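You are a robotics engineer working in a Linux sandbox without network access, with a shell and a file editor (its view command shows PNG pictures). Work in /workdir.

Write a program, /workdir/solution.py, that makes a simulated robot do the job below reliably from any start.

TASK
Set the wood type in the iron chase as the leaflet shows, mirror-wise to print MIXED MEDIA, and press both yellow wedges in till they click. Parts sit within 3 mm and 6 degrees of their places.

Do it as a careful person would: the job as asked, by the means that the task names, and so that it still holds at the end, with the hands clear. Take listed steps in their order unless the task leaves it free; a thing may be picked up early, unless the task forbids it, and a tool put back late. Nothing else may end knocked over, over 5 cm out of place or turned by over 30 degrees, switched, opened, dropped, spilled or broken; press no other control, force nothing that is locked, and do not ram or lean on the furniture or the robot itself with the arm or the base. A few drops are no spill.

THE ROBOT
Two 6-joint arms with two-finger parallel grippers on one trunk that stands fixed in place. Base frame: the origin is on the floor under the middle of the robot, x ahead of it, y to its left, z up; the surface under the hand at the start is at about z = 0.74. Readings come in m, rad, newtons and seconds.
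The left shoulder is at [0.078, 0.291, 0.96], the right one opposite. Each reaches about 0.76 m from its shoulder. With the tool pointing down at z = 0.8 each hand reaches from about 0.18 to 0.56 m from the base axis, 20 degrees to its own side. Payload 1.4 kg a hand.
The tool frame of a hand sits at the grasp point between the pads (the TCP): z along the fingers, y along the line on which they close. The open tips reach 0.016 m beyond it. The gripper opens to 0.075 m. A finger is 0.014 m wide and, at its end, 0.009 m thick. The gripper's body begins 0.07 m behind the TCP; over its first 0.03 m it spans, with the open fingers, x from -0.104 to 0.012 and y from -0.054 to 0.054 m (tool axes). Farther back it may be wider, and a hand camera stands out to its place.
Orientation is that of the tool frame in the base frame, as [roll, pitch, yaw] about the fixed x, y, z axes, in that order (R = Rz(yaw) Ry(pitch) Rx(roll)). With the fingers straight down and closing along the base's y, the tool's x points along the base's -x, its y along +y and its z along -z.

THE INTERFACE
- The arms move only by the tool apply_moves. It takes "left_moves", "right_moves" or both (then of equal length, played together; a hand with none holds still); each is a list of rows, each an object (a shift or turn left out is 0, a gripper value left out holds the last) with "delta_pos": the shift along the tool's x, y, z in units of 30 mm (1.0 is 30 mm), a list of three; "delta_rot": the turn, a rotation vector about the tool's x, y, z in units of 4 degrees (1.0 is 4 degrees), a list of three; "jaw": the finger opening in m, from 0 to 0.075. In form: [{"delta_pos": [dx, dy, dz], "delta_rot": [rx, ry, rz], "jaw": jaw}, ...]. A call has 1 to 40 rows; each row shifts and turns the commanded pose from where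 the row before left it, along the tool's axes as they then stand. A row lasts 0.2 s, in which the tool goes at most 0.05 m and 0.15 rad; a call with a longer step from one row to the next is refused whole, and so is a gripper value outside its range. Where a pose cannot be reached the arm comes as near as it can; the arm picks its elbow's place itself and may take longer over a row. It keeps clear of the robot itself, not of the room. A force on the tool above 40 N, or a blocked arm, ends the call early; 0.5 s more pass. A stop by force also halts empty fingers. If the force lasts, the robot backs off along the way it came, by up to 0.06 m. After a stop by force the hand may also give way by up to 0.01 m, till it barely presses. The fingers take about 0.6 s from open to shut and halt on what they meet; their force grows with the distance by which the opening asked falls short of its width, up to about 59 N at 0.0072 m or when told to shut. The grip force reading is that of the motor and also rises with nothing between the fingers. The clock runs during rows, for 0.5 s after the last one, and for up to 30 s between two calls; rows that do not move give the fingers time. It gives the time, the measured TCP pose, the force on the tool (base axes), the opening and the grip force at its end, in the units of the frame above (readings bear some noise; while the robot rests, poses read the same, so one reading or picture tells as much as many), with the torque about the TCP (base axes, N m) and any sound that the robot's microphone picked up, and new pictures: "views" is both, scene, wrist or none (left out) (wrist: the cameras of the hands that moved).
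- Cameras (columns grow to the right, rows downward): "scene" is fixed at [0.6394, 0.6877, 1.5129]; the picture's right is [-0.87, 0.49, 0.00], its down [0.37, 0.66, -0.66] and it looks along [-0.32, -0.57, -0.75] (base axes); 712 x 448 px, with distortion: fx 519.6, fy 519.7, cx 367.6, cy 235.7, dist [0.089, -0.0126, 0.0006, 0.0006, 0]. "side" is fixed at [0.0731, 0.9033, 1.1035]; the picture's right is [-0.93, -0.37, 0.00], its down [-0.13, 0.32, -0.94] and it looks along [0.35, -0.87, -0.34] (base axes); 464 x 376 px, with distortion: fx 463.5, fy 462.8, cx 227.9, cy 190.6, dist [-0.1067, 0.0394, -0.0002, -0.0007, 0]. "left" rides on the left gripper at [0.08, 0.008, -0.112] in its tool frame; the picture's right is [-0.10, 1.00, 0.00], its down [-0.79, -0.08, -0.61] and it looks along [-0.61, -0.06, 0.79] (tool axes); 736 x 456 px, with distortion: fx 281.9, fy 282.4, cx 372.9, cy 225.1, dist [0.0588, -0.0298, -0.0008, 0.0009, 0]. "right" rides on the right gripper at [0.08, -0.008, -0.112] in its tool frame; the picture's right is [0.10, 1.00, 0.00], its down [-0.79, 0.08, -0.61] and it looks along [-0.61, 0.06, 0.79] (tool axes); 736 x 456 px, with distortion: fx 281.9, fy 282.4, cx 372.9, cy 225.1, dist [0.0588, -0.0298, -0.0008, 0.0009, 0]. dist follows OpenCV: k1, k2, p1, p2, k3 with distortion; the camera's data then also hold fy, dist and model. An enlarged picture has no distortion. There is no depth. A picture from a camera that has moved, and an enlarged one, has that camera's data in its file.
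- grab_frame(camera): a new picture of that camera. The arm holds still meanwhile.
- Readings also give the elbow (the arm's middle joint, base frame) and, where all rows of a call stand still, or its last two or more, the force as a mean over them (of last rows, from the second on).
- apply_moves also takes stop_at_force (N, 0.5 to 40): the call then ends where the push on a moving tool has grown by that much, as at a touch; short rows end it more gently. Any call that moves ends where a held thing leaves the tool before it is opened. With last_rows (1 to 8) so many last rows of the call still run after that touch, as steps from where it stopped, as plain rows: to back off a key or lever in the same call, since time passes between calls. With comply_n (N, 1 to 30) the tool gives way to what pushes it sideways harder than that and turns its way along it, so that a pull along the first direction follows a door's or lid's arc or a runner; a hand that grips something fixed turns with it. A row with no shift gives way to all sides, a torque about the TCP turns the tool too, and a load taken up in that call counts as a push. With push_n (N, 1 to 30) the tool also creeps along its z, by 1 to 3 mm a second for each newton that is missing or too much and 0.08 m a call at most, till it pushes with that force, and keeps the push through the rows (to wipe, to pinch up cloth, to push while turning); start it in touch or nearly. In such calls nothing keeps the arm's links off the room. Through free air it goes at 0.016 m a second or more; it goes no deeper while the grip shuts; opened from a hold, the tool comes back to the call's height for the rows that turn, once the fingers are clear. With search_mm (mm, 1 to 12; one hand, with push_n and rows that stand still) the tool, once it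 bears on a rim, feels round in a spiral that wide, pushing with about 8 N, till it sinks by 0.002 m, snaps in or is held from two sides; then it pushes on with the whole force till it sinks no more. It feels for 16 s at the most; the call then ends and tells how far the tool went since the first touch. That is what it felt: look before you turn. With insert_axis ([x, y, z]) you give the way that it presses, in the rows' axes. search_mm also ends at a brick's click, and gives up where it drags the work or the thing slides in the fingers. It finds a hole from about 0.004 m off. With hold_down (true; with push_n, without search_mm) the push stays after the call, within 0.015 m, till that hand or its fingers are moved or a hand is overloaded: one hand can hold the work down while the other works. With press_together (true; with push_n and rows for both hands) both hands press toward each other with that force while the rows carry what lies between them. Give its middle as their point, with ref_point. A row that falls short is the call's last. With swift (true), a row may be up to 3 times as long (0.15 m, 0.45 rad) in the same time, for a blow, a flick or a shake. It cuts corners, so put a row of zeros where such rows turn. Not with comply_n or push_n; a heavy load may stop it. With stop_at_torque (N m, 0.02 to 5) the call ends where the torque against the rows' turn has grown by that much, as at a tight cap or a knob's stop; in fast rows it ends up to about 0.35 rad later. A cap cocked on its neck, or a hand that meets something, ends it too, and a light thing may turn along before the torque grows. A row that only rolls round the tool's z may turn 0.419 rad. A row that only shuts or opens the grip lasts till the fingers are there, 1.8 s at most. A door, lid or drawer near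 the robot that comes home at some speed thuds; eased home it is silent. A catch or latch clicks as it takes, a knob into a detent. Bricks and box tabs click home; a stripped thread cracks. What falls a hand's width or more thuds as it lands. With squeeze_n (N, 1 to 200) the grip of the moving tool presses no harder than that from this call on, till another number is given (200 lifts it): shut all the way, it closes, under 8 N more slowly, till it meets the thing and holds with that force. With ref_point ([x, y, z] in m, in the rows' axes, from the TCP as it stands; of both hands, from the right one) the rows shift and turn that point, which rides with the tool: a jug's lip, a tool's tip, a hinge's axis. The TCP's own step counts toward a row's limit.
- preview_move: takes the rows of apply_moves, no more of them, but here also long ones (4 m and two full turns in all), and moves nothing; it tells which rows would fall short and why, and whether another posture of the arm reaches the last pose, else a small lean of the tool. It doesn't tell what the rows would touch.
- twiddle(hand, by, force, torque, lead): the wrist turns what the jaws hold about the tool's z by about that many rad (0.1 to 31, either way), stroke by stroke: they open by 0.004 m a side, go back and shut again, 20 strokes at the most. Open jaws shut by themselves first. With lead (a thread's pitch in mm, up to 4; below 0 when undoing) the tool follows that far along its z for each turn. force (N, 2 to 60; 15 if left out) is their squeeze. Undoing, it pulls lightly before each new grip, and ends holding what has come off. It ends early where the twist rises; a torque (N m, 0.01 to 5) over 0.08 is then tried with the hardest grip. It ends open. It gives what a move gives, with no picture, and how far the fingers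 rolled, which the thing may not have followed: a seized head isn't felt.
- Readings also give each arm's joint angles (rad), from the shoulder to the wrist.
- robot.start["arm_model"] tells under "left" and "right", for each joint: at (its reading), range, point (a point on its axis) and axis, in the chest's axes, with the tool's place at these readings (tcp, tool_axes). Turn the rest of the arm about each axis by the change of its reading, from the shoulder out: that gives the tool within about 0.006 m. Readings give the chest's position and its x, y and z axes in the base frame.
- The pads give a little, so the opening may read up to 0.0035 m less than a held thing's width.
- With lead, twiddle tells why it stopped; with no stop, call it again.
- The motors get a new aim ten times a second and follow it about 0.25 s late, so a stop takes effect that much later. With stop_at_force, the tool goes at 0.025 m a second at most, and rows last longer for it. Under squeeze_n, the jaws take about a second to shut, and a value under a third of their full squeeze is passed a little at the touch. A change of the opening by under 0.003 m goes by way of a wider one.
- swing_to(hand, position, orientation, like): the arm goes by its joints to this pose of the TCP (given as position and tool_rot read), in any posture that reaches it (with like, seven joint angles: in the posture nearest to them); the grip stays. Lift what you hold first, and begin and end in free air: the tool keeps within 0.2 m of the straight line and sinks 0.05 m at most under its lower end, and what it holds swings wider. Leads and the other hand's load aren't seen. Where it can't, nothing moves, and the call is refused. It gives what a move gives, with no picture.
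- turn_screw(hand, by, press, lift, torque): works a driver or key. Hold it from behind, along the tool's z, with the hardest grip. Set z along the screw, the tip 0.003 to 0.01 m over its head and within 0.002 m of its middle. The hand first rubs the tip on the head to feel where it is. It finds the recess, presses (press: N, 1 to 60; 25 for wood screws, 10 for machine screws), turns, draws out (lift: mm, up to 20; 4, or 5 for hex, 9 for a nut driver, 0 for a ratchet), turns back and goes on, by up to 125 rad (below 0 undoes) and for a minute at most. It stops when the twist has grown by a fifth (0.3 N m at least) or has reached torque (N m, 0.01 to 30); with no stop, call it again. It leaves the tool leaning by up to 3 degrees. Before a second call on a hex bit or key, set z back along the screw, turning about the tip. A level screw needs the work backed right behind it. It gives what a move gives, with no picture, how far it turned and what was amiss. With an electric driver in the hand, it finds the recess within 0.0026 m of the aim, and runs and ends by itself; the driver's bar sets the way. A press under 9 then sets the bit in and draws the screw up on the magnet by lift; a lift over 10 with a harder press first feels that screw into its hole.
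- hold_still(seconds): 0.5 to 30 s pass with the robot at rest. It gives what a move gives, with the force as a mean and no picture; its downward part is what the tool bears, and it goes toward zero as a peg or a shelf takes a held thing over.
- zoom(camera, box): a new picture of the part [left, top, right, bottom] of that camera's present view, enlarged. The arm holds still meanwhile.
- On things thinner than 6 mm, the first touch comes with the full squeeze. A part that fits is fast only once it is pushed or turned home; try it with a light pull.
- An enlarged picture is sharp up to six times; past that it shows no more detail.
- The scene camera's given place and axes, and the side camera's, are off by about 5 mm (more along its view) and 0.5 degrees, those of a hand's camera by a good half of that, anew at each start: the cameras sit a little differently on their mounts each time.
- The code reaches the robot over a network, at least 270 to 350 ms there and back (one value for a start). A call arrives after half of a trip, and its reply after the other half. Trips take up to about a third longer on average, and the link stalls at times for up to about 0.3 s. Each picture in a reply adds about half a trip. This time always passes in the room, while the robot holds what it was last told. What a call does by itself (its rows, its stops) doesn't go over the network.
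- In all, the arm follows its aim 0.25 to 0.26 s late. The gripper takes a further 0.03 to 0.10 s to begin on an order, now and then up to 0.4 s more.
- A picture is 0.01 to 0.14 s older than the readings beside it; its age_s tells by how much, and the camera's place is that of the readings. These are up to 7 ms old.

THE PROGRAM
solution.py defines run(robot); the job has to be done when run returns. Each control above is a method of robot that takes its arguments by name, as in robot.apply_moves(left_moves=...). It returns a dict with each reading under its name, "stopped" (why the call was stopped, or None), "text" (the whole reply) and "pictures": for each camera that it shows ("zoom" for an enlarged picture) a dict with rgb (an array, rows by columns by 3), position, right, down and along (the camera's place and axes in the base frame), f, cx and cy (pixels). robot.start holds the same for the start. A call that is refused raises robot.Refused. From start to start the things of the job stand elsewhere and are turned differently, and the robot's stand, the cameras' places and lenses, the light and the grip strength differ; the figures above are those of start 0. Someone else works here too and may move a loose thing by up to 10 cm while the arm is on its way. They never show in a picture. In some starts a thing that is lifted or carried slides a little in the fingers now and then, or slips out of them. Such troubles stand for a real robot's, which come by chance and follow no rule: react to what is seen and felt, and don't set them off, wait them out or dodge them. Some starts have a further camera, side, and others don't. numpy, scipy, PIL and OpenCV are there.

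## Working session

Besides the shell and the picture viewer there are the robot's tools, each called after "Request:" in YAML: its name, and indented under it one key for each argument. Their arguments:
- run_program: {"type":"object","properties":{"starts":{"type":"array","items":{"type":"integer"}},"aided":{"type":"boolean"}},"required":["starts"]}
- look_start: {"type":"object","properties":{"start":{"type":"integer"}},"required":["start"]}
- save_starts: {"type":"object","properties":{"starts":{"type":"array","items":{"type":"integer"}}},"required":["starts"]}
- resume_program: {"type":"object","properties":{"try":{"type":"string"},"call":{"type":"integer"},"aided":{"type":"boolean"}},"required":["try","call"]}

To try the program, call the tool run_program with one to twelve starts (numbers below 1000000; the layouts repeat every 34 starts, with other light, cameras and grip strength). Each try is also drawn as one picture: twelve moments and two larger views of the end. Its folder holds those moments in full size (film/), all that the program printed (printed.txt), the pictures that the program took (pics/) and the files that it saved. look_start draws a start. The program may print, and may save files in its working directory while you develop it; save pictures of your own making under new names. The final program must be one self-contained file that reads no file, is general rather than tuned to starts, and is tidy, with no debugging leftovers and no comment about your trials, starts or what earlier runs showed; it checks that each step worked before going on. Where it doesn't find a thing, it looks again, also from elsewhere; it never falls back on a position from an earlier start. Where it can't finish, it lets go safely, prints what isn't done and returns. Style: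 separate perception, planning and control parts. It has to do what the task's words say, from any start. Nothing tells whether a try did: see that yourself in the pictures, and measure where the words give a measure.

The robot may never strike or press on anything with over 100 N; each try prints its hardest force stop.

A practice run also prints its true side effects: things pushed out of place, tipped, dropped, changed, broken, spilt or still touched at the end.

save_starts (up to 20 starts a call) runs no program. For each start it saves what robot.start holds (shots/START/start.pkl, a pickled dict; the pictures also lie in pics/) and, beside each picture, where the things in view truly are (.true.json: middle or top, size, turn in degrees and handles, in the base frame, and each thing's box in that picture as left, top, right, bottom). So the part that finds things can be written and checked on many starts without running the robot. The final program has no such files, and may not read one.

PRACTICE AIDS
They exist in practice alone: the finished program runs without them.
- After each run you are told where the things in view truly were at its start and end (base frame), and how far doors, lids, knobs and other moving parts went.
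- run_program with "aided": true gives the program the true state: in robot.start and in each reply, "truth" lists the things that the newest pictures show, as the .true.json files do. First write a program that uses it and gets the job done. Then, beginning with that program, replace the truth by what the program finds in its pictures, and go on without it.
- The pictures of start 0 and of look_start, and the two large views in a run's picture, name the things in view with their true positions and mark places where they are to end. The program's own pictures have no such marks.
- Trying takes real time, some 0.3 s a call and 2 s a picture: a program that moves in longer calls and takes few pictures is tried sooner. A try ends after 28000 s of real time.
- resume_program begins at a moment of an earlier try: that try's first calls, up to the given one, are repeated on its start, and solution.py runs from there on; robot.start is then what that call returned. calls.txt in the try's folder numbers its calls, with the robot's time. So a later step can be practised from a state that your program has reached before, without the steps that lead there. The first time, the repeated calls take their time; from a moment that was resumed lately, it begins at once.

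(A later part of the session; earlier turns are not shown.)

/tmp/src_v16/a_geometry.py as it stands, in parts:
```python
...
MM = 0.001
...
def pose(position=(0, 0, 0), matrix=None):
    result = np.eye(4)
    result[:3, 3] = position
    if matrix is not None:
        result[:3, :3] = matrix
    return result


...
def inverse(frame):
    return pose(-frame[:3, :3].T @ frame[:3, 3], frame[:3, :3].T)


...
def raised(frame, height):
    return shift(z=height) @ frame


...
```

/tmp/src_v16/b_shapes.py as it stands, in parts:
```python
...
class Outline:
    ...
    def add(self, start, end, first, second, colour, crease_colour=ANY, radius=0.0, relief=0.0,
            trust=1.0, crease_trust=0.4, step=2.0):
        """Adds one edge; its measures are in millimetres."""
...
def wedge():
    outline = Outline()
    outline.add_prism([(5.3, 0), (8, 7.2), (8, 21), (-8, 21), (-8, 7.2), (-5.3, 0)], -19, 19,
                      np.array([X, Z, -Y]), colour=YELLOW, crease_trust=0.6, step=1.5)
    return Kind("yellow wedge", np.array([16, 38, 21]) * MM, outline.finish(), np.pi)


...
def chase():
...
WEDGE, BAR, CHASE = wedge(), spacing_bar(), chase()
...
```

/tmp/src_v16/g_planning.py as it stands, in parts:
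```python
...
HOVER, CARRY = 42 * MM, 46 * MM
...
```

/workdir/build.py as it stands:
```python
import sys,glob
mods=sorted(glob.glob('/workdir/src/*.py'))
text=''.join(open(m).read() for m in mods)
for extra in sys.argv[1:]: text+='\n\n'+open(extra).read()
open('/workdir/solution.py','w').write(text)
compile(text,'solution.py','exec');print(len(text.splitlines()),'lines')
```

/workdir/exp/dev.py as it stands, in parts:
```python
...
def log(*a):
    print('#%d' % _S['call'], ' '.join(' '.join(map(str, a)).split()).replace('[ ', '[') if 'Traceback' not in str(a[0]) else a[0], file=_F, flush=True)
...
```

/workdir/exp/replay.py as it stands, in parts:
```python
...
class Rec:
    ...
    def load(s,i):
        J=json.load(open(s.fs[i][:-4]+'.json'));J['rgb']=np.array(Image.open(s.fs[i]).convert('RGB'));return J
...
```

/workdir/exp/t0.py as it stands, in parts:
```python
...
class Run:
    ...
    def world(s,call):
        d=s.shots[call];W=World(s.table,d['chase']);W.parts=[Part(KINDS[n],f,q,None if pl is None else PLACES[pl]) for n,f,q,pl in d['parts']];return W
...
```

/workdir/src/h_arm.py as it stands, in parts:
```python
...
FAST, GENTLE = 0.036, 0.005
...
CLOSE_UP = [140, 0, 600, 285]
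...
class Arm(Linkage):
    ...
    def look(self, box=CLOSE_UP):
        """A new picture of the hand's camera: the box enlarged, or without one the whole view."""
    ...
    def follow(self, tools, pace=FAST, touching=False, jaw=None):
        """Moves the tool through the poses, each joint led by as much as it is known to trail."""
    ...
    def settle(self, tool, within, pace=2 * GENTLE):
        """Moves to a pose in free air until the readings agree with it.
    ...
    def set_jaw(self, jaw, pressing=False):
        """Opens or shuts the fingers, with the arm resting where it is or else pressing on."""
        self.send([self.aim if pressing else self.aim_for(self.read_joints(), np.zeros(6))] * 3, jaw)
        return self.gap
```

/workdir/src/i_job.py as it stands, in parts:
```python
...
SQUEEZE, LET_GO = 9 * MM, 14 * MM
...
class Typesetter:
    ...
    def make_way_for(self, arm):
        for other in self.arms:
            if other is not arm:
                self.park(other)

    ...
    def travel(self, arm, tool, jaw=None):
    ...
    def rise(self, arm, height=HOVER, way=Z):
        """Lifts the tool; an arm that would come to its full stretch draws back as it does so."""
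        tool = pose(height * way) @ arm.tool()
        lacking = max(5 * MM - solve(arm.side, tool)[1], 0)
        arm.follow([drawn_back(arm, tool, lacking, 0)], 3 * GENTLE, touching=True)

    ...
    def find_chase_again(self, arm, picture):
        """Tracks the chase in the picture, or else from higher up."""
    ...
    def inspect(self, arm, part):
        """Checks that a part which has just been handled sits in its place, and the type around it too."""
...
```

```bash
cd /workdir; sed -n '/^def plan_righting/,$p' src/g_planning.py | sed -n '12,200p'; grep -n "def review_type" -A32 src/e_world.py; grep -n "def holder\|def loose\|def inside\|def is_seated\|def missing\|def forget" -A9 src/e_world.py; grep -A3 "set_in (-83" runs/070_start11/log.txt | head -0; sed -n '/#330 set_in/,/#340 press/p' runs/070_start11/log.txt | grep -E "move|track" | cut -c1-220
```

```text
def later_grips(world, arms, part, place, slack):
    """The (arm, grip, cost) choices by which a part could be righted or set from a handy spot."""
    grips = tipping_grips(part) if part.has_fallen() else grips_on(part)
    drawback, choices = np.array([grip.cost for grip in grips]), []
    for arm, entry in itertools.product(arms, entries(world, place) if place else [None]):
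        costs = setting_costs(arm, entry, grips, world, part, slack) if entry else 0.0
        choices += [(arm, grip, cost) for grip, cost in cheapest(grips, costs + drawback, 5)]
    return choices


def plan_staging(world, arms, part, later, slack):
    """The best way to move a part to a free spot at which it can be taken by one of the later choices."""
    boxes, best = world.obstacles(part), Plan(np.inf, part)
    spots = free_spots(world, part, (26 - 12 * slack) * MM) @ inverse(part.stance()[0])
    onward = np.full(len(spots), np.inf)
    for arm, grip, cost in later if len(spots) else []:
        onward = np.minimum(onward, cost + grip_costs(arm, spots, [grip], world, boxes)[0])
    spots, onward = spots[np.isfinite(onward)], onward[np.isfinite(onward)]
    grips = grips_on(part, (0, 10, -10, 20, -20) if slack else (0,))
    for arm in arms if len(spots) else []:
        for grip, cost in cheapest(grips, taking_costs(arm, part, grips, world, slack), 4):
            leaving = grip_costs(arm, spots, [grip.squared(part.kind)], world, boxes)[0]
            costs = cost + leaving + onward + detour(world, part, spots)
            if costs.min() < best.cost:
                best = Plan(costs.min(), part, arm, grip, spot=spots[costs.argmin()])
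    return best


def plan_passing(world, arms, part, later, slack):
    """The best way to bring a part nearer to the arm that is to go on with it, if that arm can hardly take it."""
    receiver, _, onward = min(later, key=lambda choice: choice[2])
    grips = grips_on(part)
    worthwhile = taking_costs(receiver, part, grips, world, slack).min() - REGRIP
    if worthwhile > 0.5:
        handy = cheapest(grips, np.array([grip.cost for grip in grips]), 20)
        plan = plan_staging(world, arms, part, [(receiver, grip, cost) for grip, cost in handy], slack)
        if plan.cost < worthwhile:
            plan.cost += onward + 2.5 * REGRIP
            return plan
    return Plan(np.inf, part)


def plan_part(world, arms, part, place, slack):
    """The best next move for a part on its way to a place, or, with no place, merely out of the way."""
    direct = Plan(np.inf, part)
    if part.has_fallen():
        direct, place = plan_righting(world, arms, part, slack), None
    elif place:
        direct = plan_setting(world, arms, part, place, slack)
    if direct.cost < (np.inf if part.has_fallen() else 1.5):
        return direct
    later = later_grips(world, arms, part, place, slack)
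    staged = plan_staging(world, arms, part, later, slack)
    staged.cost += REGRIP
    best = min(direct, staged, key=lambda plan: plan.cost)
    if place and later and best.cost > 3 * REGRIP:
        return min(best, plan_passing(world, arms, part, later, slack), key=lambda plan: plan.cost)
    return best


def plan_move(world, arms, place):
    """The next move toward filling a place.

    Fallen parts and parts that lie wrongly in the chase are dealt with first.  If no part of the
    right kind can be gripped, one that crowds it is moved away.
    """
    followers, inside = world.row_part(place, 1), world.inside()
    urgent = followers[-1:] or [part for part in world.loose() if part in inside or part.has_fallen()]
    wanted = [] if followers else world.loose(place.kind)
    crowding = [part for part in world.loose() if part not in wanted and part.crowds(wanted)]
    for parts in (urgent, wanted, crowding):
        for slack in (0.0, 0.5, 1.0):
            plans = [plan_part(world, arms, part, place if part.kind is place.kind else None, slack) for part in parts]
            if any(np.isfinite(plan.cost) for plan in plans):
                return min(plans, key=lambda plan: plan.cost)
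    return None


def nearest_spot(world, arm, part, grip):
    """A free spot near a part in the hand at which the arm can leave it, or None."""
    spots = free_spots(world, part, 12 * MM) @ inverse(part.stance()[0])
    for slack in (0.3, 1.0) if len(spots) else ():
        costs = grip_costs(arm, spots, [grip], world, world.obstacles(part), slack)[0] + 4 * detour(world, part, spots)
        if np.isfinite(costs.min()):
            return spots[costs.argmin()]
    return None
290:    def review_type(self, picture):
291-        """Settles, by a picture in which the chase has been tracked, which parts are in their places."""
292-        for part in self.review(picture, self.inside()[::-1]):
293-            part.place = next((place for place in PLACES
294-                               if self.is_seated(part, place) and self.holder(place) in (None, part)), None)
295-        for place in PLACES:
296-            if place.kind in self.missing() and not self.holder(place):
297-                part = Part(place.kind, self.chase @ place.frame, place=place)
298-                fit = self.measure(picture, part)
299-                if self.is_seated(Part(place.kind, fit.frame), place) and self.admit(picture, place.kind, fit, IN_VIEW):
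300-                    self.parts[-1].place = place
301-
302-    def observe(self, picture):
303-        """Takes in all that a picture from close by shows."""
304-        if visible_edges(picture, CHASE.outline, self.chase).share > 0.2 and self.track_chase(picture):
305-            self.review_type(picture)
306-        inside = self.inside()
307-        self.review(picture, [part for part in self.parts if part not in inside])
308-        self.scan(picture)
309-
310-    def recognise(self, picture, part):
311-        """Tries all kinds and turns on a loose part; False if it has turned out to be of another kind."""
312-        if part.kind is BAR or part.place:
313-            return True
314-        known, blockers, point = self.measure(picture, part), self.blockers(part), part.middle() + 10 * MM * Z
315-        options = [identify(picture, point, SMALL_KINDS, self.floors(point), blockers)]
316-        if part.has_fallen() and part.kind is not WEDGE:
317-            options.append((part.kind, identify_fallen(picture, point, part.kind, self.floors(point), blockers)))
318-        kind, fit = max(options, key=lambda option: evidence(picture, *option))
319-        gain = evidence(picture, kind, fit) - evidence(picture, part.kind, known)
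320-        if gain > (0.02 if shows_figure(picture, kind, fit.frame) else 0.15) and fit.score > SURE and fit.share > 0.5:
321-            if kind is not part.kind:
322-                self.forget(part)
122:    def missing(self):
123-        return NEEDED - Counter(part.kind for part in self.parts)
124-
125:    def holder(self, place):
126-        return next((part for part in self.parts if part.place is place), None)
127-
128:    def loose(self, kind=None):
129-        return [part for part in self.parts if part.place is None and kind in (None, part.kind)]
130-
131:    def forget(self, part):
132-        self.parts = [other for other in self.parts if other is not part]
133-
134-    def drop_doubles(self):
135-        """Loose parts that take up the same room as another are one with it; the best seen is kept."""
136-        for part in sorted(self.loose(), key=lambda part: part.quality):
137-            if part.overlaps(other for other in self.parts if other is not part):
138-                self.forget(part)
139-
140-    def beside_chase(self, point):
--
148:    def inside(self):
149-        return [part for part in self.parts if self.beside_chase(part.middle()) < 0]
150-
151-    def floors(self, point):
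152-        """The heights at which a part near the point may rest."""
153-        if self.beside_chase(point) > 10 * MM:
154-            return [MAT_TOP - MM]
155-        return self.chase[2, 3] + np.array([BED_FLOOR, CHASE.size[2], 28 * MM])
156-
157-    def offset(self, part, place):
--
165:    def is_seated(self, part, place, highest=6 * MM):
166-        """Whether a part is down in the chase, so near the place that its neighbours will push it home."""
167-        off = self.offset(part, place)
168-        underside = apply(off, np.c_[rectangle(*part.kind.size[:2]), np.zeros(4)])
169-        return (part.kind is place.kind and underside[:, 2].max() < highest + (part.kind is WEDGE) * 2 * MM
170-                and -9 * MM < off[0, 3] < 5 * MM and abs(off[1, 3]) < (30 if part.kind is BAR else 6) * MM
171-                and off[2, 2] > 0.9 and abs(wrap(heading(off), part.kind.period)) < 9 * DEG)
172-
173-    def row_part(self, place, way):
174-        """The parts that are set before (-1) or after (1) a place in its row, the nearest first."""
#331 . move l 8 gap 36.7 F [5.1, -0.7, 0.1]
#332 track_chase True [-0.3 0.5 0.1 0.3 0. -0.3] yellow wedge inchase(-93.7 30.2 46.8 | -0.4 -0.1 y-179.7) TRUE(-93.0 30.0 46.5 | tilt 1 y180)
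#333 . move l 3 gap 36.7 F [0.7, 1.1, 1.3]
#334 . move l 2 gap 36.7 F [0.9, -0.7, -1.3]
#335 . move l 40 gap 36.7 F [-3.8, -0.2, 1.5]
#336 . move l 40 gap 36.9 F [2.2, 3.8, 11.6]
#337 track_chase True [-0.2 -0.3 -0.9 0.1 0.2 -0. ] yellow wedge inchase(-85.9 29.9 5.8 | 1.0 -0.1 y-179.8) TRUE(-85.0 30.0 5.5 | tilt 1 y180)
#338 . move l 3 gap 51.4 F [-1.3, 0.0, 0.0]
#339 . move l 4 gap 51.4 F [-0.7, 0.7, -1.9]
#340 track_chase True [-0.1 0.4 1.1 0.1 -0.2 0. ]
```

```bash
cd /workdir; export OMP_NUM_THREADS=1 OPENBLAS_NUM_THREADS=1; cat > exp/pop.py <<'EOF'
_rel, _popped = {}, set()
_o_letgo = Typesetter.let_go
def _letgo(s):
    if s.load.part.kind is WEDGE: _rel['last'] = (s.load.arm, inverse(s.world.chase) @ s.load.arm.tool(), s.load.width)
    _o_letgo(s)
Typesetter.let_go = _letgo
_o_press = Typesetter.press
def _press(s, wedge):
    _o_press(s, wedge)
    log('LOCKS', s.locks.count, [p.row for p in s.locks.places])
    if wedge.place in s.locks.places and wedge.place not in _popped:
        _popped.add(wedge.place); arm, rel, width = _rel['last']; w = s.world; n = s.locks.count
        s.make_way_for(arm); s.travel(arm, raised(w.chase @ rel, HOVER), width + 9 * MM)
        for h in (HOVER, 16 * MM):
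            s.find_chase_again(arm, arm.look(CLOSE_UP)); arm.settle(raised(w.chase @ rel, h), 2 * MM)
        tool = w.chase @ rel
        arm.follow([tool], GENTLE, touching=True); arm.set_jaw(width - SQUEEZE)
        ways = [w.chase[:3, 1] * d * MM for d in (8, -8, 16, -16)] + [w.chase[:3, 0] * d * MM for d in (10, -10, 20, -20)]
        ways = ways * (wedge.place.row == 'far') + [Z * d * MM for d in (2, 4, 6, 8, 11, 14, 18, 24, 30)]
        for way in ways:
            arm.follow([pose(way) @ tool], GENTLE, touching=True); log('PROVOKE', way * 1e3, s.locks.count)
            if s.locks.count < n: break
        arm.follow([raised(tool, -2 * MM)], GENTLE, touching=True)
        arm.set_jaw(width + LET_GO); s.rise(arm); s.inspect(arm, wedge)
        log('LOCKS after provoking', s.locks.count, [p.row for p in s.locks.places])
Typesetter.press = _press
EOF
python3 build.py exp/dev.py exp/pop.py
```

```text
2594 lines
```

Request:
run_program:
  starts: [11,3820,56]
  aided: true

```text
start 11: the program ran to its end; ended at 979 s after 466 calls; force stops 0; side effects: none; picture: runs/071_start11/film.png
truly, at the start (base frame, m): iron chase middle [0.382, 0.1, 0.754], turned -90.0 degrees; letter m block middle [0.416, 0.495, 0.757], turned -11.0 degrees; letter i block middle [0.422, -0.146, 0.758], turned 87.0 degrees; letter x block middle [0.286, 0.407, 0.758], turned 27.0 degrees; letter e block middle [0.564, -0.042, 0.758], turned 143.0 degrees; letter d block middle [0.269, 0.301, 0.755], turned -170.0 degrees; red diamond block middle [0.512, -0.17, 0.758], turned 119.0 degrees; blue star block middle [0.566, -0.234, 0.758], turned -146.0 degrees; letter m block middle [0.341, 0.261, 0.758], turned -10.0 degrees; letter e block middle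 [0.261, 0.067, 0.752], turned 3.0 degrees; letter d block middle [0.268, 0.174, 0.755], turned 45.0 degrees; letter i block middle [0.263, -0.064, 0.752], turned 16.0 degrees; letter a block middle [0.575, 0.242, 0.758], turned 83.0 degrees; spacing bar middle [0.527, 0.1, 0.752], turned -88.0 degrees; yellow wedge middle [0.406, 0.329, 0.756], turned 47.0 degrees; yellow wedge middle [0.353, -0.294, 0.756], turned 29.0 degrees
truly, at the end (base frame, m): iron chase middle [0.383, 0.1, 0.754], turned -90.0 degrees; letter m block middle [0.353, 0.055, 0.763], turned -90.0 degrees; letter i block middle [0.353, 0.134, 0.763], turned 90.0 degrees; letter x block middle [0.412, 0.074, 0.763], turned -90.0 degrees; letter e block middle [0.353, 0.085, 0.763], turned -90.0 degrees; letter d block middle [0.412, 0.128, 0.763], turned -90.0 degrees; red diamond block middle [0.412, 0.159, 0.763], turned -90.0 degrees; blue star block middle [0.353, 0.021, 0.763], turned -90.0 degrees; letter m block middle [0.412, 0.024, 0.763], turned -90.0 degrees; letter e block middle [0.412, 0.101, 0.763], turned -90.0 degrees; letter d block middle [0.353, 0.112, 0.763], turned -90.0 degrees; letter i block middle [0.412, 0.05, 0.763], turned -90.0 degrees; letter a block middle [0.353, 0.159, 0.763], turned -90.0 degrees; spacing bar middle [0.383, 0.1, 0.757], turned 90.0 degrees; yellow wedge middle [0.412, 0.185, 0.762], turned 90.0 degrees; yellow wedge middle [0.353, 0.185, 0.762], turned 90.0 degrees
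Setback: the yellow wedge does not sit right.
The type is set and both wedges have clicked.

start 3820: the program ran to its end; ended at 1485 s after 598 calls; force stops 0; side effects: none; picture: runs/071_start3820/film.png
truly, at the start (base frame, m): iron chase middle [0.382, 0.05, 0.754], turned -90.0 degrees; letter m block middle [0.562, 0.232, 0.758], turned -7.0 degrees; letter i block middle [0.273, -0.11, 0.756], turned -134.0 degrees; letter x block middle [0.538, 0.285, 0.758], turned 98.0 degrees; letter e block middle [0.347, -0.141, 0.758], turned -96.0 degrees; letter d block middle [0.454, 0.195, 0.758], turned -99.0 degrees; red diamond block middle [0.253, -0.171, 0.752], turned -178.0 degrees; blue star block middle [0.425, -0.355, 0.755], turned -39.0 degrees; letter m block middle [0.404, 0.277, 0.758], turned -160.0 degrees; letter e block middle [0.527, -0.301, 0.758], turned 57.0 degrees; letter d block middle [0.277, 0.119, 0.757], turned -122.0 degrees; letter i block middle [0.348, -0.322, 0.758], turned -149.0 degrees; letter a block middle [0.545, 0.111, 0.758], turned 33.0 degrees; spacing bar middle [0.483, 0.058, 0.752], turned 94.0 degrees; yellow wedge middle [0.548, -0.087, 0.756], turned 142.0 degrees; yellow wedge middle [0.366, -0.101, 0.756], turned -96.0 degrees
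truly, at the end (base frame, m): iron chase middle [0.383, 0.05, 0.754], turned -90.0 degrees; letter m block middle [0.412, -0.026, 0.763], turned -90.0 degrees; letter i block middle [0.353, 0.084, 0.763], turned 90.0 degrees; letter x block middle [0.412, 0.024, 0.763], turned -90.0 degrees; letter e block middle [0.412, 0.051, 0.763], turned -90.0 degrees; letter d block middle [0.413, 0.078, 0.763], turned -90.0 degrees; red diamond block middle [0.413, 0.109, 0.763], turned 90.0 degrees; blue star block middle [0.353, -0.029, 0.763], turned 90.0 degrees; letter m block middle [0.353, 0.005, 0.763], turned -90.0 degrees; letter e block middle [0.353, 0.035, 0.763], turned -90.0 degrees; letter d block middle [0.353, 0.062, 0.763], turned -90.0 degrees; letter i block middle [0.412, 0.0, 0.763], turned -90.0 degrees; letter a block middle [0.353, 0.105, 0.767], turned 156.0 degrees; spacing bar middle [0.383, 0.049, 0.757], turned 90.0 degrees; yellow wedge middle [0.352, 0.223, 0.756], turned 20.0 degrees; yellow wedge middle [0.412, 0.135, 0.762], turned -89.0 degrees
Setback: the yellow wedge has shifted in the fingers.
Setback: the fingers do not get around the yellow wedge.
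Setback: what seemed a letter A is something else.
Setback: what seemed a letter A is something else.
Setback: what seemed a letter A is something else.
Stopped, since no letter A is to be seen.
Not done: letter A (near row), yellow wedge (far row), yellow wedge (near row).

start 56: the program ran to its end; ended at 987 s after 476 calls; force stops 0; side effects: none; picture: runs/071_start56/film.png
truly, at the start (base frame, m): iron chase middle [0.382, 0.05, 0.754], turned -90.0 degrees; letter m block middle [0.502, 0.273, 0.758], turned -118.0 degrees; letter i block middle [0.415, -0.11, 0.758], turned 175.0 degrees; letter x block middle [0.458, 0.374, 0.758], turned 166.0 degrees; letter e block middle [0.254, -0.035, 0.752], turned -170.0 degrees; letter d block middle [0.345, 0.377, 0.758], turned -57.0 degrees; red diamond block middle [0.525, -0.261, 0.758], turned 73.0 degrees; blue star block middle [0.496, -0.066, 0.758], turned -155.0 degrees; letter m block middle [0.564, 0.338, 0.758], turned -84.0 degrees; letter e block middle [0.416, -0.283, 0.758], turned 74.0 degrees; letter d block middle [0.277, 0.146, 0.757], turned 155.0 degrees; letter i block middle [0.541, 0.05, 0.758], turned 53.0 degrees; letter a block middle [0.44, 0.247, 0.758], turned 92.0 degrees; spacing bar middle [0.566, -0.092, 0.752], turned -96.0 degrees; yellow wedge middle [0.558, 0.184, 0.756], turned 36.0 degrees; yellow wedge middle [0.287, -0.269, 0.756], turned 47.0 degrees
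truly, at the end (base frame, m): iron chase middle [0.383, 0.05, 0.754], turned -90.0 degrees; letter m block middle [0.412, -0.026, 0.763], turned -90.0 degrees; letter i block middle [0.412, 0.0, 0.763], turned -90.0 degrees; letter x block middle [0.412, 0.024, 0.763], turned 90.0 degrees; letter e block middle [0.353, 0.035, 0.763], turned -90.0 degrees; letter d block middle [0.412, 0.078, 0.763], turned -90.0 degrees; red diamond block middle [0.412, 0.109, 0.763], turned 90.0 degrees; blue star block middle [0.353, -0.029, 0.763], turned -90.0 degrees; letter m block middle [0.353, 0.005, 0.763], turned -90.0 degrees; letter e block middle [0.412, 0.051, 0.763], turned -90.0 degrees; letter d block middle [0.353, 0.062, 0.763], turned -90.0 degrees; letter i block middle [0.353, 0.084, 0.763], turned 90.0 degrees; letter a block middle [0.353, 0.11, 0.763], turned -90.0 degrees; spacing bar middle [0.383, 0.05, 0.757], turned -90.0 degrees; yellow wedge middle [0.412, 0.135, 0.762], turned -89.0 degrees; yellow wedge middle [0.353, 0.135, 0.762], turned 90.0 degrees
Setback: the letter M is not where it was.
Setback: the letter E has shifted in the fingers.
The type is set and both wedges have clicked.
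```

```bash
cd /workdir; cp /tmp/solution_v16.py solution.py; for r in runs/071_*; do echo == $r; grep -E "HEARD|inspect -> yellow| press$|set_in \(-83|LOCKS|PROVOKE|!!" $r/log.txt | sed 's/inchase([^)]*)//' | cut -c1-120; done
```

```text
== runs/071_start11
#326 set_in (-83.6 31.1 5.0 | 0.0 -0.0 y0.0)
#331 HEARD apply_moves 'snap'
#335 inspect -> yellow wedge  TRUE(-85.0 30.0 5.5 | tilt 0 y180) place [-83.6 31.1]
#335 press
#347 inspect -> yellow wedge  TRUE(-85.0 29.0 5.5 | tilt 0 y180) place [-83.6 31.1]
#347 LOCKS 1 ['far']
#356 PROVOKE [8. -0. 0.1] 1
#357 HEARD apply_moves 'pop'
#357 PROVOKE [-8. 0. -0.1] 0
#361 inspect -> yellow wedge  TRUE(-85.0 29.0 6.5 | tilt 0 y180) place [-83.6 31.1]
#361 LOCKS after provoking 0 []
#361 press
#367 HEARD apply_moves 'snap'
#370 inspect -> yellow wedge  TRUE(-85.0 29.0 5.5 | tilt 0 y180) place [-83.6 31.1]
#370 LOCKS 1 ['far']
#380 set_in (-83.6 -26.9 5.0 | 0.0 -0.0 y0.0)
#390 inspect -> yellow wedge  TRUE(-86.0 -30.0 6.5 | tilt 0 y-179) place [-83.6 -26.9]
#390 press
#398 HEARD apply_moves 'snap'
#401 inspect -> yellow wedge  TRUE(-86.0 -30.0 5.5 | tilt 0 y-179) place [-83.6 -26.9]
#401 LOCKS 2 ['far', 'near']
#411 PROVOKE [0. 0. 2.] 2
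#412 PROVOKE [0. 0. 4.] 2
#413 PROVOKE [0. 0. 6.] 2
#414 PROVOKE [0. 0. 8.] 2
#415 PROVOKE [0. 0. 11.] 2
#416 PROVOKE [0. 0. 14.] 2
#417 PROVOKE [0. 0. 18.] 2
#418 HEARD apply_moves 'pop'
#418 PROVOKE [0. 0. 24.] 1
#422 !! Setback the yellow wedge does not sit right
#422 press
#435 inspect -> yellow wedge  TRUE(-85.0 29.0 5.5 | tilt 0 y180) place [-83.6 31.1]
#435 LOCKS 1 ['far']
#443 set_in (-83.6 -26.9 5.0 | 0.0 -0.0 y0.0)
#452 inspect -> yellow wedge  TRUE(-85.0 -30.0 6.5 | tilt 0 y180) place [-83.6 -26.9]
#452 press
#458 HEARD apply_moves 'snap'
#461 inspect -> yellow wedge  TRUE(-85.0 -30.0 5.5 | tilt 0 y180) place [-83.6 -26.9]
#461 LOCKS 2 ['far', 'near']
== runs/071_start3820
#359 set_in (-83.6 31.1 5.0 | 0.0 -0.0 y0.0)
#368 inspect -> yellow wedge  TRUE(-85.0 30.0 6.5 | tilt 0 y-1) place [-83.6 31.1]
#368 press
#375 HEARD apply_moves 'snap'
#378 inspect -> yellow wedge  TRUE(-85.0 30.0 5.5 | tilt 0 y-1) place [-83.6 31.1]
#378 LOCKS 1 ['far']
#386 PROVOKE [8. 0.1 -0.1] 1
#387 PROVOKE [-8. -0.1 0.1] 1
#388 HEARD apply_moves 'pop'
#388 PROVOKE [16. 0.3 -0.1] 0
#392 inspect -> yellow wedge  TRUE(-85.0 29.0 6.5 | tilt 0 y1) place [-83.6 31.1]
#392 LOCKS after provoking 0 []
#392 press
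#398 HEARD apply_moves 'snap'
#401 inspect -> yellow wedge  TRUE(-85.0 29.0 5.5 | tilt 0 y1) place [-83.6 31.1]
#401 LOCKS 1 ['far']
#411 set_in (-83.6 -26.9 5.0 | 0.0 -0.0 y0.0)
#421 !! Surprise the yellow wedge has shifted in the fingers
#439 set_in (-83.6 -26.9 5.0 | 0.0 -0.0 y0.0)
#445 HEARD apply_moves 'snap'
#449 inspect -> yellow wedge  TRUE(-85.0 -30.0 5.5 | tilt 0 y0) place [-83.6 -26.9]
#449 press
#462 inspect -> yellow wedge  TRUE(-85.0 -29.0 5.5 | tilt 0 y0) place [-83.6 -26.9]
#462 LOCKS 2 ['far', 'near']
#471 PROVOKE [0. 0. 2.] 2
#472 HEARD apply_moves 'pop'
#472 PROVOKE [0. 0. 4.] 1
#476 inspect -> yellow wedge  TRUE(-85.0 -30.0 6.5 | tilt 0 y0) place [-83.6 -26.9]
#476 LOCKS after provoking 1 []
#492 !! Setback the fingers do not get around the yellow wedge
#513 !! Surprise what seemed a letter A is something else
#519 !! Surprise what seemed a letter A is something else
#525 !! Surprise what seemed a letter A is something else
#597 !! Stuck no letter A is to be seen
== runs/071_start56
#38 !! Surprise the letter M is not where it was
#237 !! Surprise the letter E has shifted in the fingers
#352 set_in (-83.6 31.1 5.0 | 0.0 -0.0 y0.0)
#362 inspect -> yellow wedge  TRUE(-85.0 29.0 6.5 | tilt 0 y1) place [-83.6 31.1]
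#362 press
#370 HEARD apply_moves 'snap'
#373 inspect -> yellow wedge  TRUE(-85.0 30.0 5.5 | tilt 0 y1) place [-83.6 31.1]
#373 LOCKS 1 ['far']
#381 PROVOKE [8. -0.1 -0. ] 1
#382 HEARD apply_moves 'pop'
#382 PROVOKE [-8. 0.1 0. ] 0
#386 inspect -> yellow wedge  TRUE(-85.0 29.0 6.5 | tilt 0 y1) place [-83.6 31.1]
#386 LOCKS after provoking 0 []
#386 press
#393 HEARD apply_moves 'snap'
#396 inspect -> yellow wedge  TRUE(-85.0 30.0 5.5 | tilt 0 y1) place [-83.6 31.1]
#396 LOCKS 1 ['far']
#406 set_in (-83.6 -26.9 5.0 | 0.0 -0.0 y0.0)
#419 inspect -> yellow wedge  TRUE(-85.0 -29.0 6.5 | tilt 0 y-179) place [-83.6 -26.9]
#419 press
#428 HEARD apply_moves 'snap'
#431 inspect -> yellow wedge  TRUE(-85.0 -29.0 5.5 | tilt 0 y-179) place [-83.6 -26.9]
#431 LOCKS 2 ['far', 'near']
#440 HEARD apply_moves 'pop'
#441 PROVOKE [0. 0. 2.] 1
#445 inspect -> yellow wedge  TRUE(-85.0 -28.0 4.5 | tilt 0 y180) place [-83.6 -26.9]
#445 LOCKS after provoking 1 []
#445 press
#460 inspect -> yellow wedge  TRUE(-85.0 29.0 5.5 | tilt 0 y1) place [-83.6 31.1]
#460 LOCKS 1 ['far']
#460 press
#466 HEARD apply_moves 'snap'
#469 inspect -> yellow wedge  TRUE(-85.0 -30.0 5.5 | tilt 0 y180) place [-83.6 -26.9]
#469 LOCKS 2 ['far', 'near']
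```

```bash
cd /workdir; cmp solution.py /tmp/solution_v16.py && echo plain; sed -n '/#401 LOCKS/,/#526/p' runs/071_start3820/log.txt | grep -v "SET letter [MEDX]\|SET red\|SET blue\|SET spacing\|fit_chase\|identify\|admit" | cut -c1-215 | head -150
```

```text
plain
#401 LOCKS 1 ['far']
#401 advance ==== 14 yellow wedge cpu 115
#401 plan_move -> yellow wedge right cost 1.4 pitch +30 tool(x[0.9 -0. -0.5] y[-0. -1. 0.]) open 54 (555.4 -86.0 741.3 | -0.4 0.2 y142.7) DIRECT
#401 take yellow wedge
#402 . move l 16 gap 75.0 F [-0.3, -0.4, -1.2]
#403 . move r 15 gap 53.6 F [-2.0, -1.1, -0.2]
#404 measure -> yellow wedge score 0.97 share 1.00 change [-6.7 5.1 1.8 0.8 0.7 -0.4]
#404 measure -> yellow wedge score 0.97 share 1.00 change [-6.7 5.1 1.8 0.8 0.7 -0.4]
#405 . move r 4 gap 53.6 F [1.6, 1.3, 0.0]
#405 settle -> [0.9 -3.3 -1.9 0.1 0.2 -0.1]
#406 measure -> yellow wedge score 0.92 share 1.00 change [-1.6 1.2 -0.3 0.2 0.2 -0.2]
#407 . move r 4 gap 53.6 F [-1.5, -2.0, 0.4]
#408 . move r 3 gap 53.6 F [-0.7, -0.6, -0.7]
#408 settle -> [0.4 -0.9 -0.7 -0.2 0.2 -0. ]
#409 . move r 3 gap 36.5 F [-4.0, -1.7, 0.4]
#410 . move r 5 gap 36.5 F [-2.3, -1.3, -2.1]
#411 fit_held -> score 0.87 share 0.68 change [-0.4 -0.4 0.9 -0.3 -2.4 0. ]
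#411 set_in (-83.6 -26.9 5.0 | 0.0 -0.0 y0.0)
#412 . move r 22 gap 36.5 F [5.0, 5.5, -1.2]
#412 line_up
#413 fit_held -> score 0.93 share 0.68 change [0.1 -0.1 0. -0.1 -0.1 0.2]
#413 track_chase True [-4.3 2.5 2.7 0.7 0.4 -0.5] yellow wedge inchase(-85.9 -29.0 42.7 | -0.8 -0.5 y0.3) TRUE(-83.0 -29.0 43.5 | tilt 1 y0)
#414 . move r 2 gap 36.5 F [-2.5, -2.4, 2.0]
#415 . move r 2 gap 36.5 F [1.4, 3.0, -0.7]
#415 settle -> [1.4 -0.3 0.2 0.1 -0.1 -0.1]
#416 . move r 40 gap 36.5 F [-3.4, -3.8, 0.9]
#417 . move r 40 gap 36.8 F [0.6, 2.5, 3.3]
#418 . move r 4 gap 36.8 F [1.2, 2.0, 6.0]
#419 fit_held -> score 0.71 share 0.35 change [-6.7 0.1 -2.2 0.1 -11.7 -0. ]
#419 track_chase True [-0. -0.8 -1.2 0.1 0. -0.1] yellow wedge inchase(-96.3 -27.8 7.8 | -0.8 -10.7 y0.4) TRUE(-86.0 -28.0 10.5 | tilt 3 y0)
#420 . move r 19 gap 36.8 F [2.9, 3.7, -0.8]
#420 line_up
#421 fit_held -> score 0.62 share 0.67 change [-0.7 0.8 0.9 -0.2 -8. 0.2]
#421 track_chase True [0.6 2.9 0.8 0.4 0.2 -0.6] yellow wedge inchase(-92.1 -27.3 36.4 | -0.7 -8.5 y0.6) TRUE(-79.0 -28.0 36.5 | tilt 13 y0)
#421 !! Surprise the yellow wedge has shifted in the fingers
#421 unload
#422 fit_held -> score 0.00 share 0.68 change [-0.7 0.2 0.2 0.2 -1.8 0.1]
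#422 put_down
#423 . move r 6 gap 36.8 F [-1.4, -1.9, 0.9]
#424 fit_held -> score 0.80 share 0.68 change [9.6 -0.8 -1.1 0.2 15.1 -0.3]
#425 . move r 27 gap 36.8 F [-5.0, -7.8, 0.4]
#426 . move r 5 gap 36.8 F [-0.5, 0.5, 3.5]
#426 let_go
#427 . move r 3 gap 51.5 F [-1.3, -3.6, -0.3]
#428 . move r 4 gap 51.5 F [0.3, -0.9, -1.6]
#429 measure -> yellow wedge score 0.94 share 1.00 change [-1.3 1. 5. 0.2 2. 0.1]
#429 advance ==== 14 yellow wedge cpu 117
#429 plan_move -> yellow wedge left cost 0.7 pitch -10 tool(x[1. -0. 0.2] y[-0. -1. 0.]) open 54 (364.3 227.1 751.0 | 0.2 2.0 y-119.4) DIRECT
#429 take yellow wedge
#430 . move r 23 gap 51.5 F [2.8, -0.3, 2.2]
#431 . move l 10 gap 54.0 F [-0.1, 0.9, 1.2]
#432 measure -> yellow wedge score 0.87 share 1.00 change [6.4 -0.2 -3.8 1.5 -1.7 0.2]
#432 measure -> yellow wedge score 0.87 share 1.00 change [6.4 -0.2 -3.8 1.5 -1.7 0.2]
#433 . move l 6 gap 54.0 F [0.0, -0.1, 1.1]
#433 settle -> [-0.7 1.1 -0.2 -0.1 0.2 -0.1]
#434 measure -> yellow wedge score 0.88 share 1.00 change [-2. 0.1 -1.8 -0.3 -0.3 0.3]
#435 . move l 5 gap 54.0 F [0.2, -0.4, 1.7]
#436 . move l 2 gap 54.0 F [3.1, -0.1, -2.6]
#436 settle -> [1.9 -1.1 0.4 0. -0.2 -0.2]
#437 . move l 3 gap 36.6 F [-1.6, -0.2, -0.2]
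#438 . move l 5 gap 36.6 F [0.0, 0.2, -2.5]
#439 fit_held -> score 0.89 share 0.85 change [2.1 -0.5 -0.6 -0.8 1.4 -2.1]
#439 set_in (-83.6 -26.9 5.0 | 0.0 -0.0 y0.0)
#440 . move l 6 gap 36.6 F [3.9, 0.4, -0.2]
#440 line_up
#441 fit_held -> score 0.88 share 0.85 change [0. -0.1 0. -0. -0.2 0. ]
#441 track_chase True [4.2 -0.8 -3.5 -0.9 -0.7 1. ] yellow wedge inchase(-96.2 -23.1 50.4 | 0.6 0.5 y-0.9) TRUE(-95.0 -24.0 49.5 | tilt 1 y-1)
#442 . move l 3 gap 36.6 F [0.6, 0.3, 0.8]
#443 . move l 2 gap 36.6 F [-2.5, -0.3, -1.6]
#443 settle -> [-0.5 1.4 -0.4 0.2 0.2 0.3]
#444 . move l 40 gap 36.6 F [1.5, -0.9, -2.3]
#445 HEARD apply_moves 'snap'
#445 . move l 26 gap 36.7 F [0.5, 4.4, 8.3] heard: snap
#446 fit_held -> score 0.89 share 0.49 change [1.2 0.2 2.5 0.2 -1.4 0.3]
#446 track_chase True [0.5 0.1 -0.9 -0. -0.1 0.1] yellow wedge inchase(-84.7 -29.1 7.9 | -0.9 -1.3 y-0.0) TRUE(-85.0 -29.0 5.5 | tilt 1 y0)
#446 let_go
#447 . move l 3 gap 51.6 F [-1.3, 0.6, -0.3]
#448 . move l 4 gap 51.6 F [-0.8, 0.2, -0.8]
#449 track_chase True [-0.4 -0.2 0.9 0.1 -0.1 -0. ]
#449 measure -> SET yellow wedge score 0.84 share 0.68 change [0.6 -0.4 2.1 1. -0.7 -0.1]
#449 measure -> SET letter A score 0.17 share 0.84 change [8.8 -0. -1. 1.1 0.6 0.3]
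#449 measure -> SET yellow wedge score 0.84 share 0.82 change [5.2 -2.9 -4.9 -3.8 -13.5 -1.1]
#449 measure -> SET letter I score 0.82 share 1.00 change [-0.5 0.6 0.5 0.2 0.6 0.2]
#449 inspect -> yellow wedge inchase(-84.1 -29.4 10.1 | 0.0 -2.0 y-0.1) TRUE(-85.0 -30.0 5.5 | tilt 0 y0) place [-83.6 -26.9]
#449 advance ==== 14 yellow wedge cpu 119
#449 press
#450 . move l 30 gap 0.0 F [-1.5, 0.7, 0.8]
#451 track_chase True [0.1 -3.5 1.3 -0. 0.2 0.1]
#452 . move l 4 gap 0.0 F [0.3, 0.6, 2.0]
#452 settle -> [-1.5 -0.4 0.9 0. -0.2 0.1]
#453 track_chase True [0.5 0.1 -0.5 0. 0.1 0.1]
#454 . move l 2 gap 0.0 F [-1.2, 1.3, 0.4]
#455 . move l 2 gap 0.0 F [-2.0, 2.4, -0.1]
#455 settle -> [1.2 0.2 -0.3 0.2 -0. 0.1]
#456 . move l 6 gap 0.0 F [0.8, 0.6, 8.8]
#457 . move l 5 gap 0.0 F [-1.8, -1.4, 14.7]
#458 . move l 8 gap 0.0 F [-3.6, 2.4, 21.3]
#459 . move l 11 gap 0.0 F [-6.4, 2.9, 30.2]
#460 . move l 6 gap 0.0 F [0.0, -0.8, -1.6]
#461 . move l 3 gap 74.9 F [1.8, -1.0, -0.8]
#462 track_chase True [-0.7 0.4 0.7 0. -0.1 -0. ]
#462 measure -> SET yellow wedge score 0.83 share 1.00 change [-1.3 0.5 -2.6 0.3 -2.2 0.1]
#462 measure -> SET letter A score 0.27 share 0.82 change [-7.2 0.9 -1.1 0.1 0. 0.8]
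#462 forget -> letter A inchase(-60.3 -30.1 5.1 | -0.4 -0.0 y-0.2) TRUE(-56.0 -30.0 9.5 | tilt 90 y-114)
#462 measure -> SET yellow wedge score 0.81 share 0.91 change [-4.6 2.6 4.3 4.5 11.5 0.5]
#462 measure -> SET letter I score 0.77 share 0.89 change [-2.6 2.3 -3.2 5.8 18. 6.5]
#462 measure -> SET letter A score 0.28 share 0.81 change [-8. -0.8 -1.5 0.7 -0.3 1.1]
#462 inspect -> yellow wedge inchase(-85.4 -29.0 7.5 | 0.3 -4.1 y0.1) TRUE(-85.0 -29.0 5.5 | tilt 0 y0) place [-83.6 -26.9]
#462 LOCKS 2 ['far', 'near']
#463 . move l 30 gap 47.1 F [1.7, -0.1, -0.5]
#464 track_chase True [-1.4 4.5 -1.3 -0. -0.2 0.1]
#465 . move l 2 gap 47.1 F [-3.4, 0.4, 1.1]
#465 settle -> [-0.6 0.2 -0.7 0.2 -0.2 -0.2]
#466 track_chase True [-0.2 0.1 -0.5 -0.1 0. -0.1]
#467 . move l 4 gap 47.1 F [1.0, 0.1, 1.1]
#468 . move l 2 gap 47.1 F [-2.4, 0.8, -0.2]
#468 settle -> [1.3 -0.3 -0.2 -0.1 -0.3 -0.1]
#469 . move l 5 gap 47.1 F [-0.5, -0.8, 1.3]
#470 . move l 3 gap 36.6 F [0.7, 1.4, 0.9]
#471 . move l 2 gap 36.6 F [2.9, -2.0, -5.3]
#471 PROVOKE [0. 0. 2.] 2
#472 HEARD apply_moves 'pop'
#472 . move l 2 gap 36.6 F [0.3, 0.0, -1.6] heard: pop
#472 PROVOKE [0. 0. 4.] 1
#473 . move l 3 gap 36.6 F [-0.2, -0.2, 4.9]
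#474 . move l 3 gap 51.7 F [-0.5, -0.5, 0.0]
#475 . move l 4 gap 51.7 F [0.0, -0.4, -1.1]
#476 track_chase True [0.1 -0.6 0.4 0. 0. -0.1]
#476 measure -> SET yellow wedge score 0.80 share 1.00 change [-0.3 -1. 0.9 -0.2 4.1 0.1]
#476 measure -> SET yellow wedge score 0.83 share 0.85 change [4.7 -0.7 -0.4 -1.1 -12.6 0.2]
#476 measure -> SET letter I score 0.82 share 1.00 change [-0. -0.1 0.2 -0.2 0.2 -0. ]
#476 measure -> SET letter A score 0.22 share 1.00 change [-2.7 -3.1 -0.7 -0.2 1.9 0.2]
#476 inspect -> yellow wedge inchase(-85.8 -29.9 8.3 | 0.1 0.0 y0.2) TRUE(-85.0 -30.0 6.5 | tilt 0 y0) place [-83.6 -26.9]
#476 LOCKS after provoking 1 []
#476 advance ==== 12 letter A cpu 121
#476 search
#476 look_at [365.8 133.8]
#477 . move l 16 gap 74.5 F [-3.7, 2.2, -1.3]
#478 track_chase True [1.8 -4. -0. -0.5 0.1 -0.2]
#478 measure -> SET yellow wedge score 0.89 share 0.94 change [-0.8 1. -2.7 0.9 2.4 -0. ]
#478 measure -> SET yellow wedge score 0.89 share 0.86 change [-3.4 1.3 0.8 2. 9.4 0.3]
#478 measure -> SET letter I score 0.90 share 0.74 change [-1.4 -0.7 -0. 0.4 -3. 0.5]
#478 measure -> SET letter I score 0.74 share 0.95 change [0.4 0.3 -1.2 0.2 -0.1 0. ]
#478 measure -> SET letter A score 0.13 share 0.88 change [-8.1 2.3 -1.2 0.4 -0.7 0.1]
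#478 look_at [345. 49.1]
#479 . move l 4 gap 74.5 F [-4.1, 4.6, -0.5]
#480 track_chase True [1.7 -0.6 1.6 -0. -0.4 0.1]
#480 measure -> SET yellow wedge score 0.80 share 0.90 change [-6.8 4. -3. 4.1 14.4 -1.1]
#480 measure -> SET letter I score 0.86 share 0.80 change [-0.8 -0.3 0.5 0.7 -2.7 0.1]
#480 measure -> SET letter I score 0.86 share 0.82 change [0.8 0.3 -1.4 -0.3 -2.4 -0. ]
```

```bash
cd /workdir; python3 - <<'EOF'
import pickle
S=pickle.load(open('runs/071_start3820/shots.pkl','rb'))['shots']
last=None
for i,s in enumerate(S):
    if s['call']<375: continue
    T=s['truth']
    w=[(t['name'][:8],t['centre'],t['yaw'],t['tilt']) for t in T if 'letter a' in t['name'] or ('wedge' in t['name'] and abs(t['centre'][0]-0.412)>0.01)]
    if w and w!=last: print(i,s['call'],w)
    last=w
EOF
sed -n '/#359 inspect/,/#379 press/p' runs/070_start3820/log.txt | grep "plan_move\|track_chase\|set_in" | cut -c1-215
```

```text
128 378 [('letter a', [0.353, 0.11, 0.763], -90.0, 0), ('yellow w', [0.548, -0.087, 0.756], 142.0, 0)]
137 411 [('letter a', [0.353, 0.11, 0.763], -90.0, 0), ('yellow w', [0.55, -0.087, 0.8], 142.0, 0)]
138 413 [('letter a', [0.353, 0.11, 0.763], -90.0, 0), ('yellow w', [0.354, 0.133, 0.8], -90.0, 1)]
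139 419 [('letter a', [0.353, 0.113, 0.767], 123.0, 90), ('yellow w', [0.355, 0.136, 0.767], -90.0, 3)]
140 421 [('letter a', [0.353, 0.112, 0.767], 157.0, 90), ('yellow w', [0.355, 0.129, 0.793], -90.0, 13)]
142 424 [('letter a', [0.353, 0.112, 0.767], 157.0, 90), ('yellow w', [0.343, 0.207, 0.796], -119.0, 20)]
143 429 [('letter a', [0.353, 0.112, 0.767], 157.0, 90), ('yellow w', [0.352, 0.222, 0.756], -119.0, 0)]
146 439 [('letter a', [0.353, 0.112, 0.767], 157.0, 90), ('yellow w', [0.358, 0.219, 0.804], -122.0, 2)]
147 441 [('letter a', [0.353, 0.112, 0.767], 157.0, 90), ('yellow w', [0.359, 0.145, 0.806], -91.0, 1)]
148 446 [('letter a', [0.353, 0.106, 0.767], 129.0, 90), ('yellow w', [0.354, 0.135, 0.762], -90.0, 1)]
149 449 [('letter a', [0.353, 0.106, 0.767], 156.0, 90), ('yellow w', [0.353, 0.135, 0.762], -90.0, 0)]
152 462 [('letter a', [0.353, 0.106, 0.767], 156.0, 90), ('yellow w', [0.354, 0.135, 0.762], -90.0, 0)]
155 476 [('letter a', [0.353, 0.105, 0.767], 155.0, 90), ('yellow w', [0.353, 0.135, 0.763], -90.0, 0)]
159 486 [('letter a', [0.353, 0.105, 0.767], 149.0, 90), ('yellow w', [0.353, 0.135, 0.763], -90.0, 0)]
160 492 [('letter a', [0.353, 0.105, 0.767], 155.0, 90), ('yellow w', [0.353, 0.135, 0.763], -90.0, 0)]
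165 504 [('letter a', [0.353, 0.105, 0.767], 133.0, 90), ('yellow w', [0.353, 0.135, 0.81], -90.0, 0)]
166 506 [('letter a', [0.353, 0.105, 0.767], 133.0, 90), ('yellow w', [0.353, 0.222, 0.805], 19.0, 1)]
167 511 [('letter a', [0.353, 0.105, 0.767], 156.0, 90), ('yellow w', [0.352, 0.223, 0.756], 20.0, 0)]
#359 plan_move -> yellow wedge right cost 1.4 pitch +30 tool(x[0.9 -0. -0.5] y[-0. -1. 0.]) open 54 (557.4 -94.0 739.8 | 0.2 1.2 y142.3) DIRECT
#369 set_in (-83.6 -26.9 5.0 | 0.0 -0.0 y0.0)
#371 track_chase True [-3.8 1.2 2.6 0.6 0.4 -0.5] yellow wedge inchase(-84.9 -29.2 40.2 | -1.2 -1.0 y0.3) TRUE(-82.0 -28.0 41.5 | tilt 1 y0)
#376 track_chase True [-0.2 -0.8 -1.9 0.2 -0.1 -0.1] yellow wedge inchase(-88.3 -27.5 9.7 | -0.8 3.8 y-0.2) TRUE(-85.0 -28.0 10.5 | tilt 3 y0)
#379 track_chase True [0.2 1.4 2. 0.1 0.2 -0.2]
```

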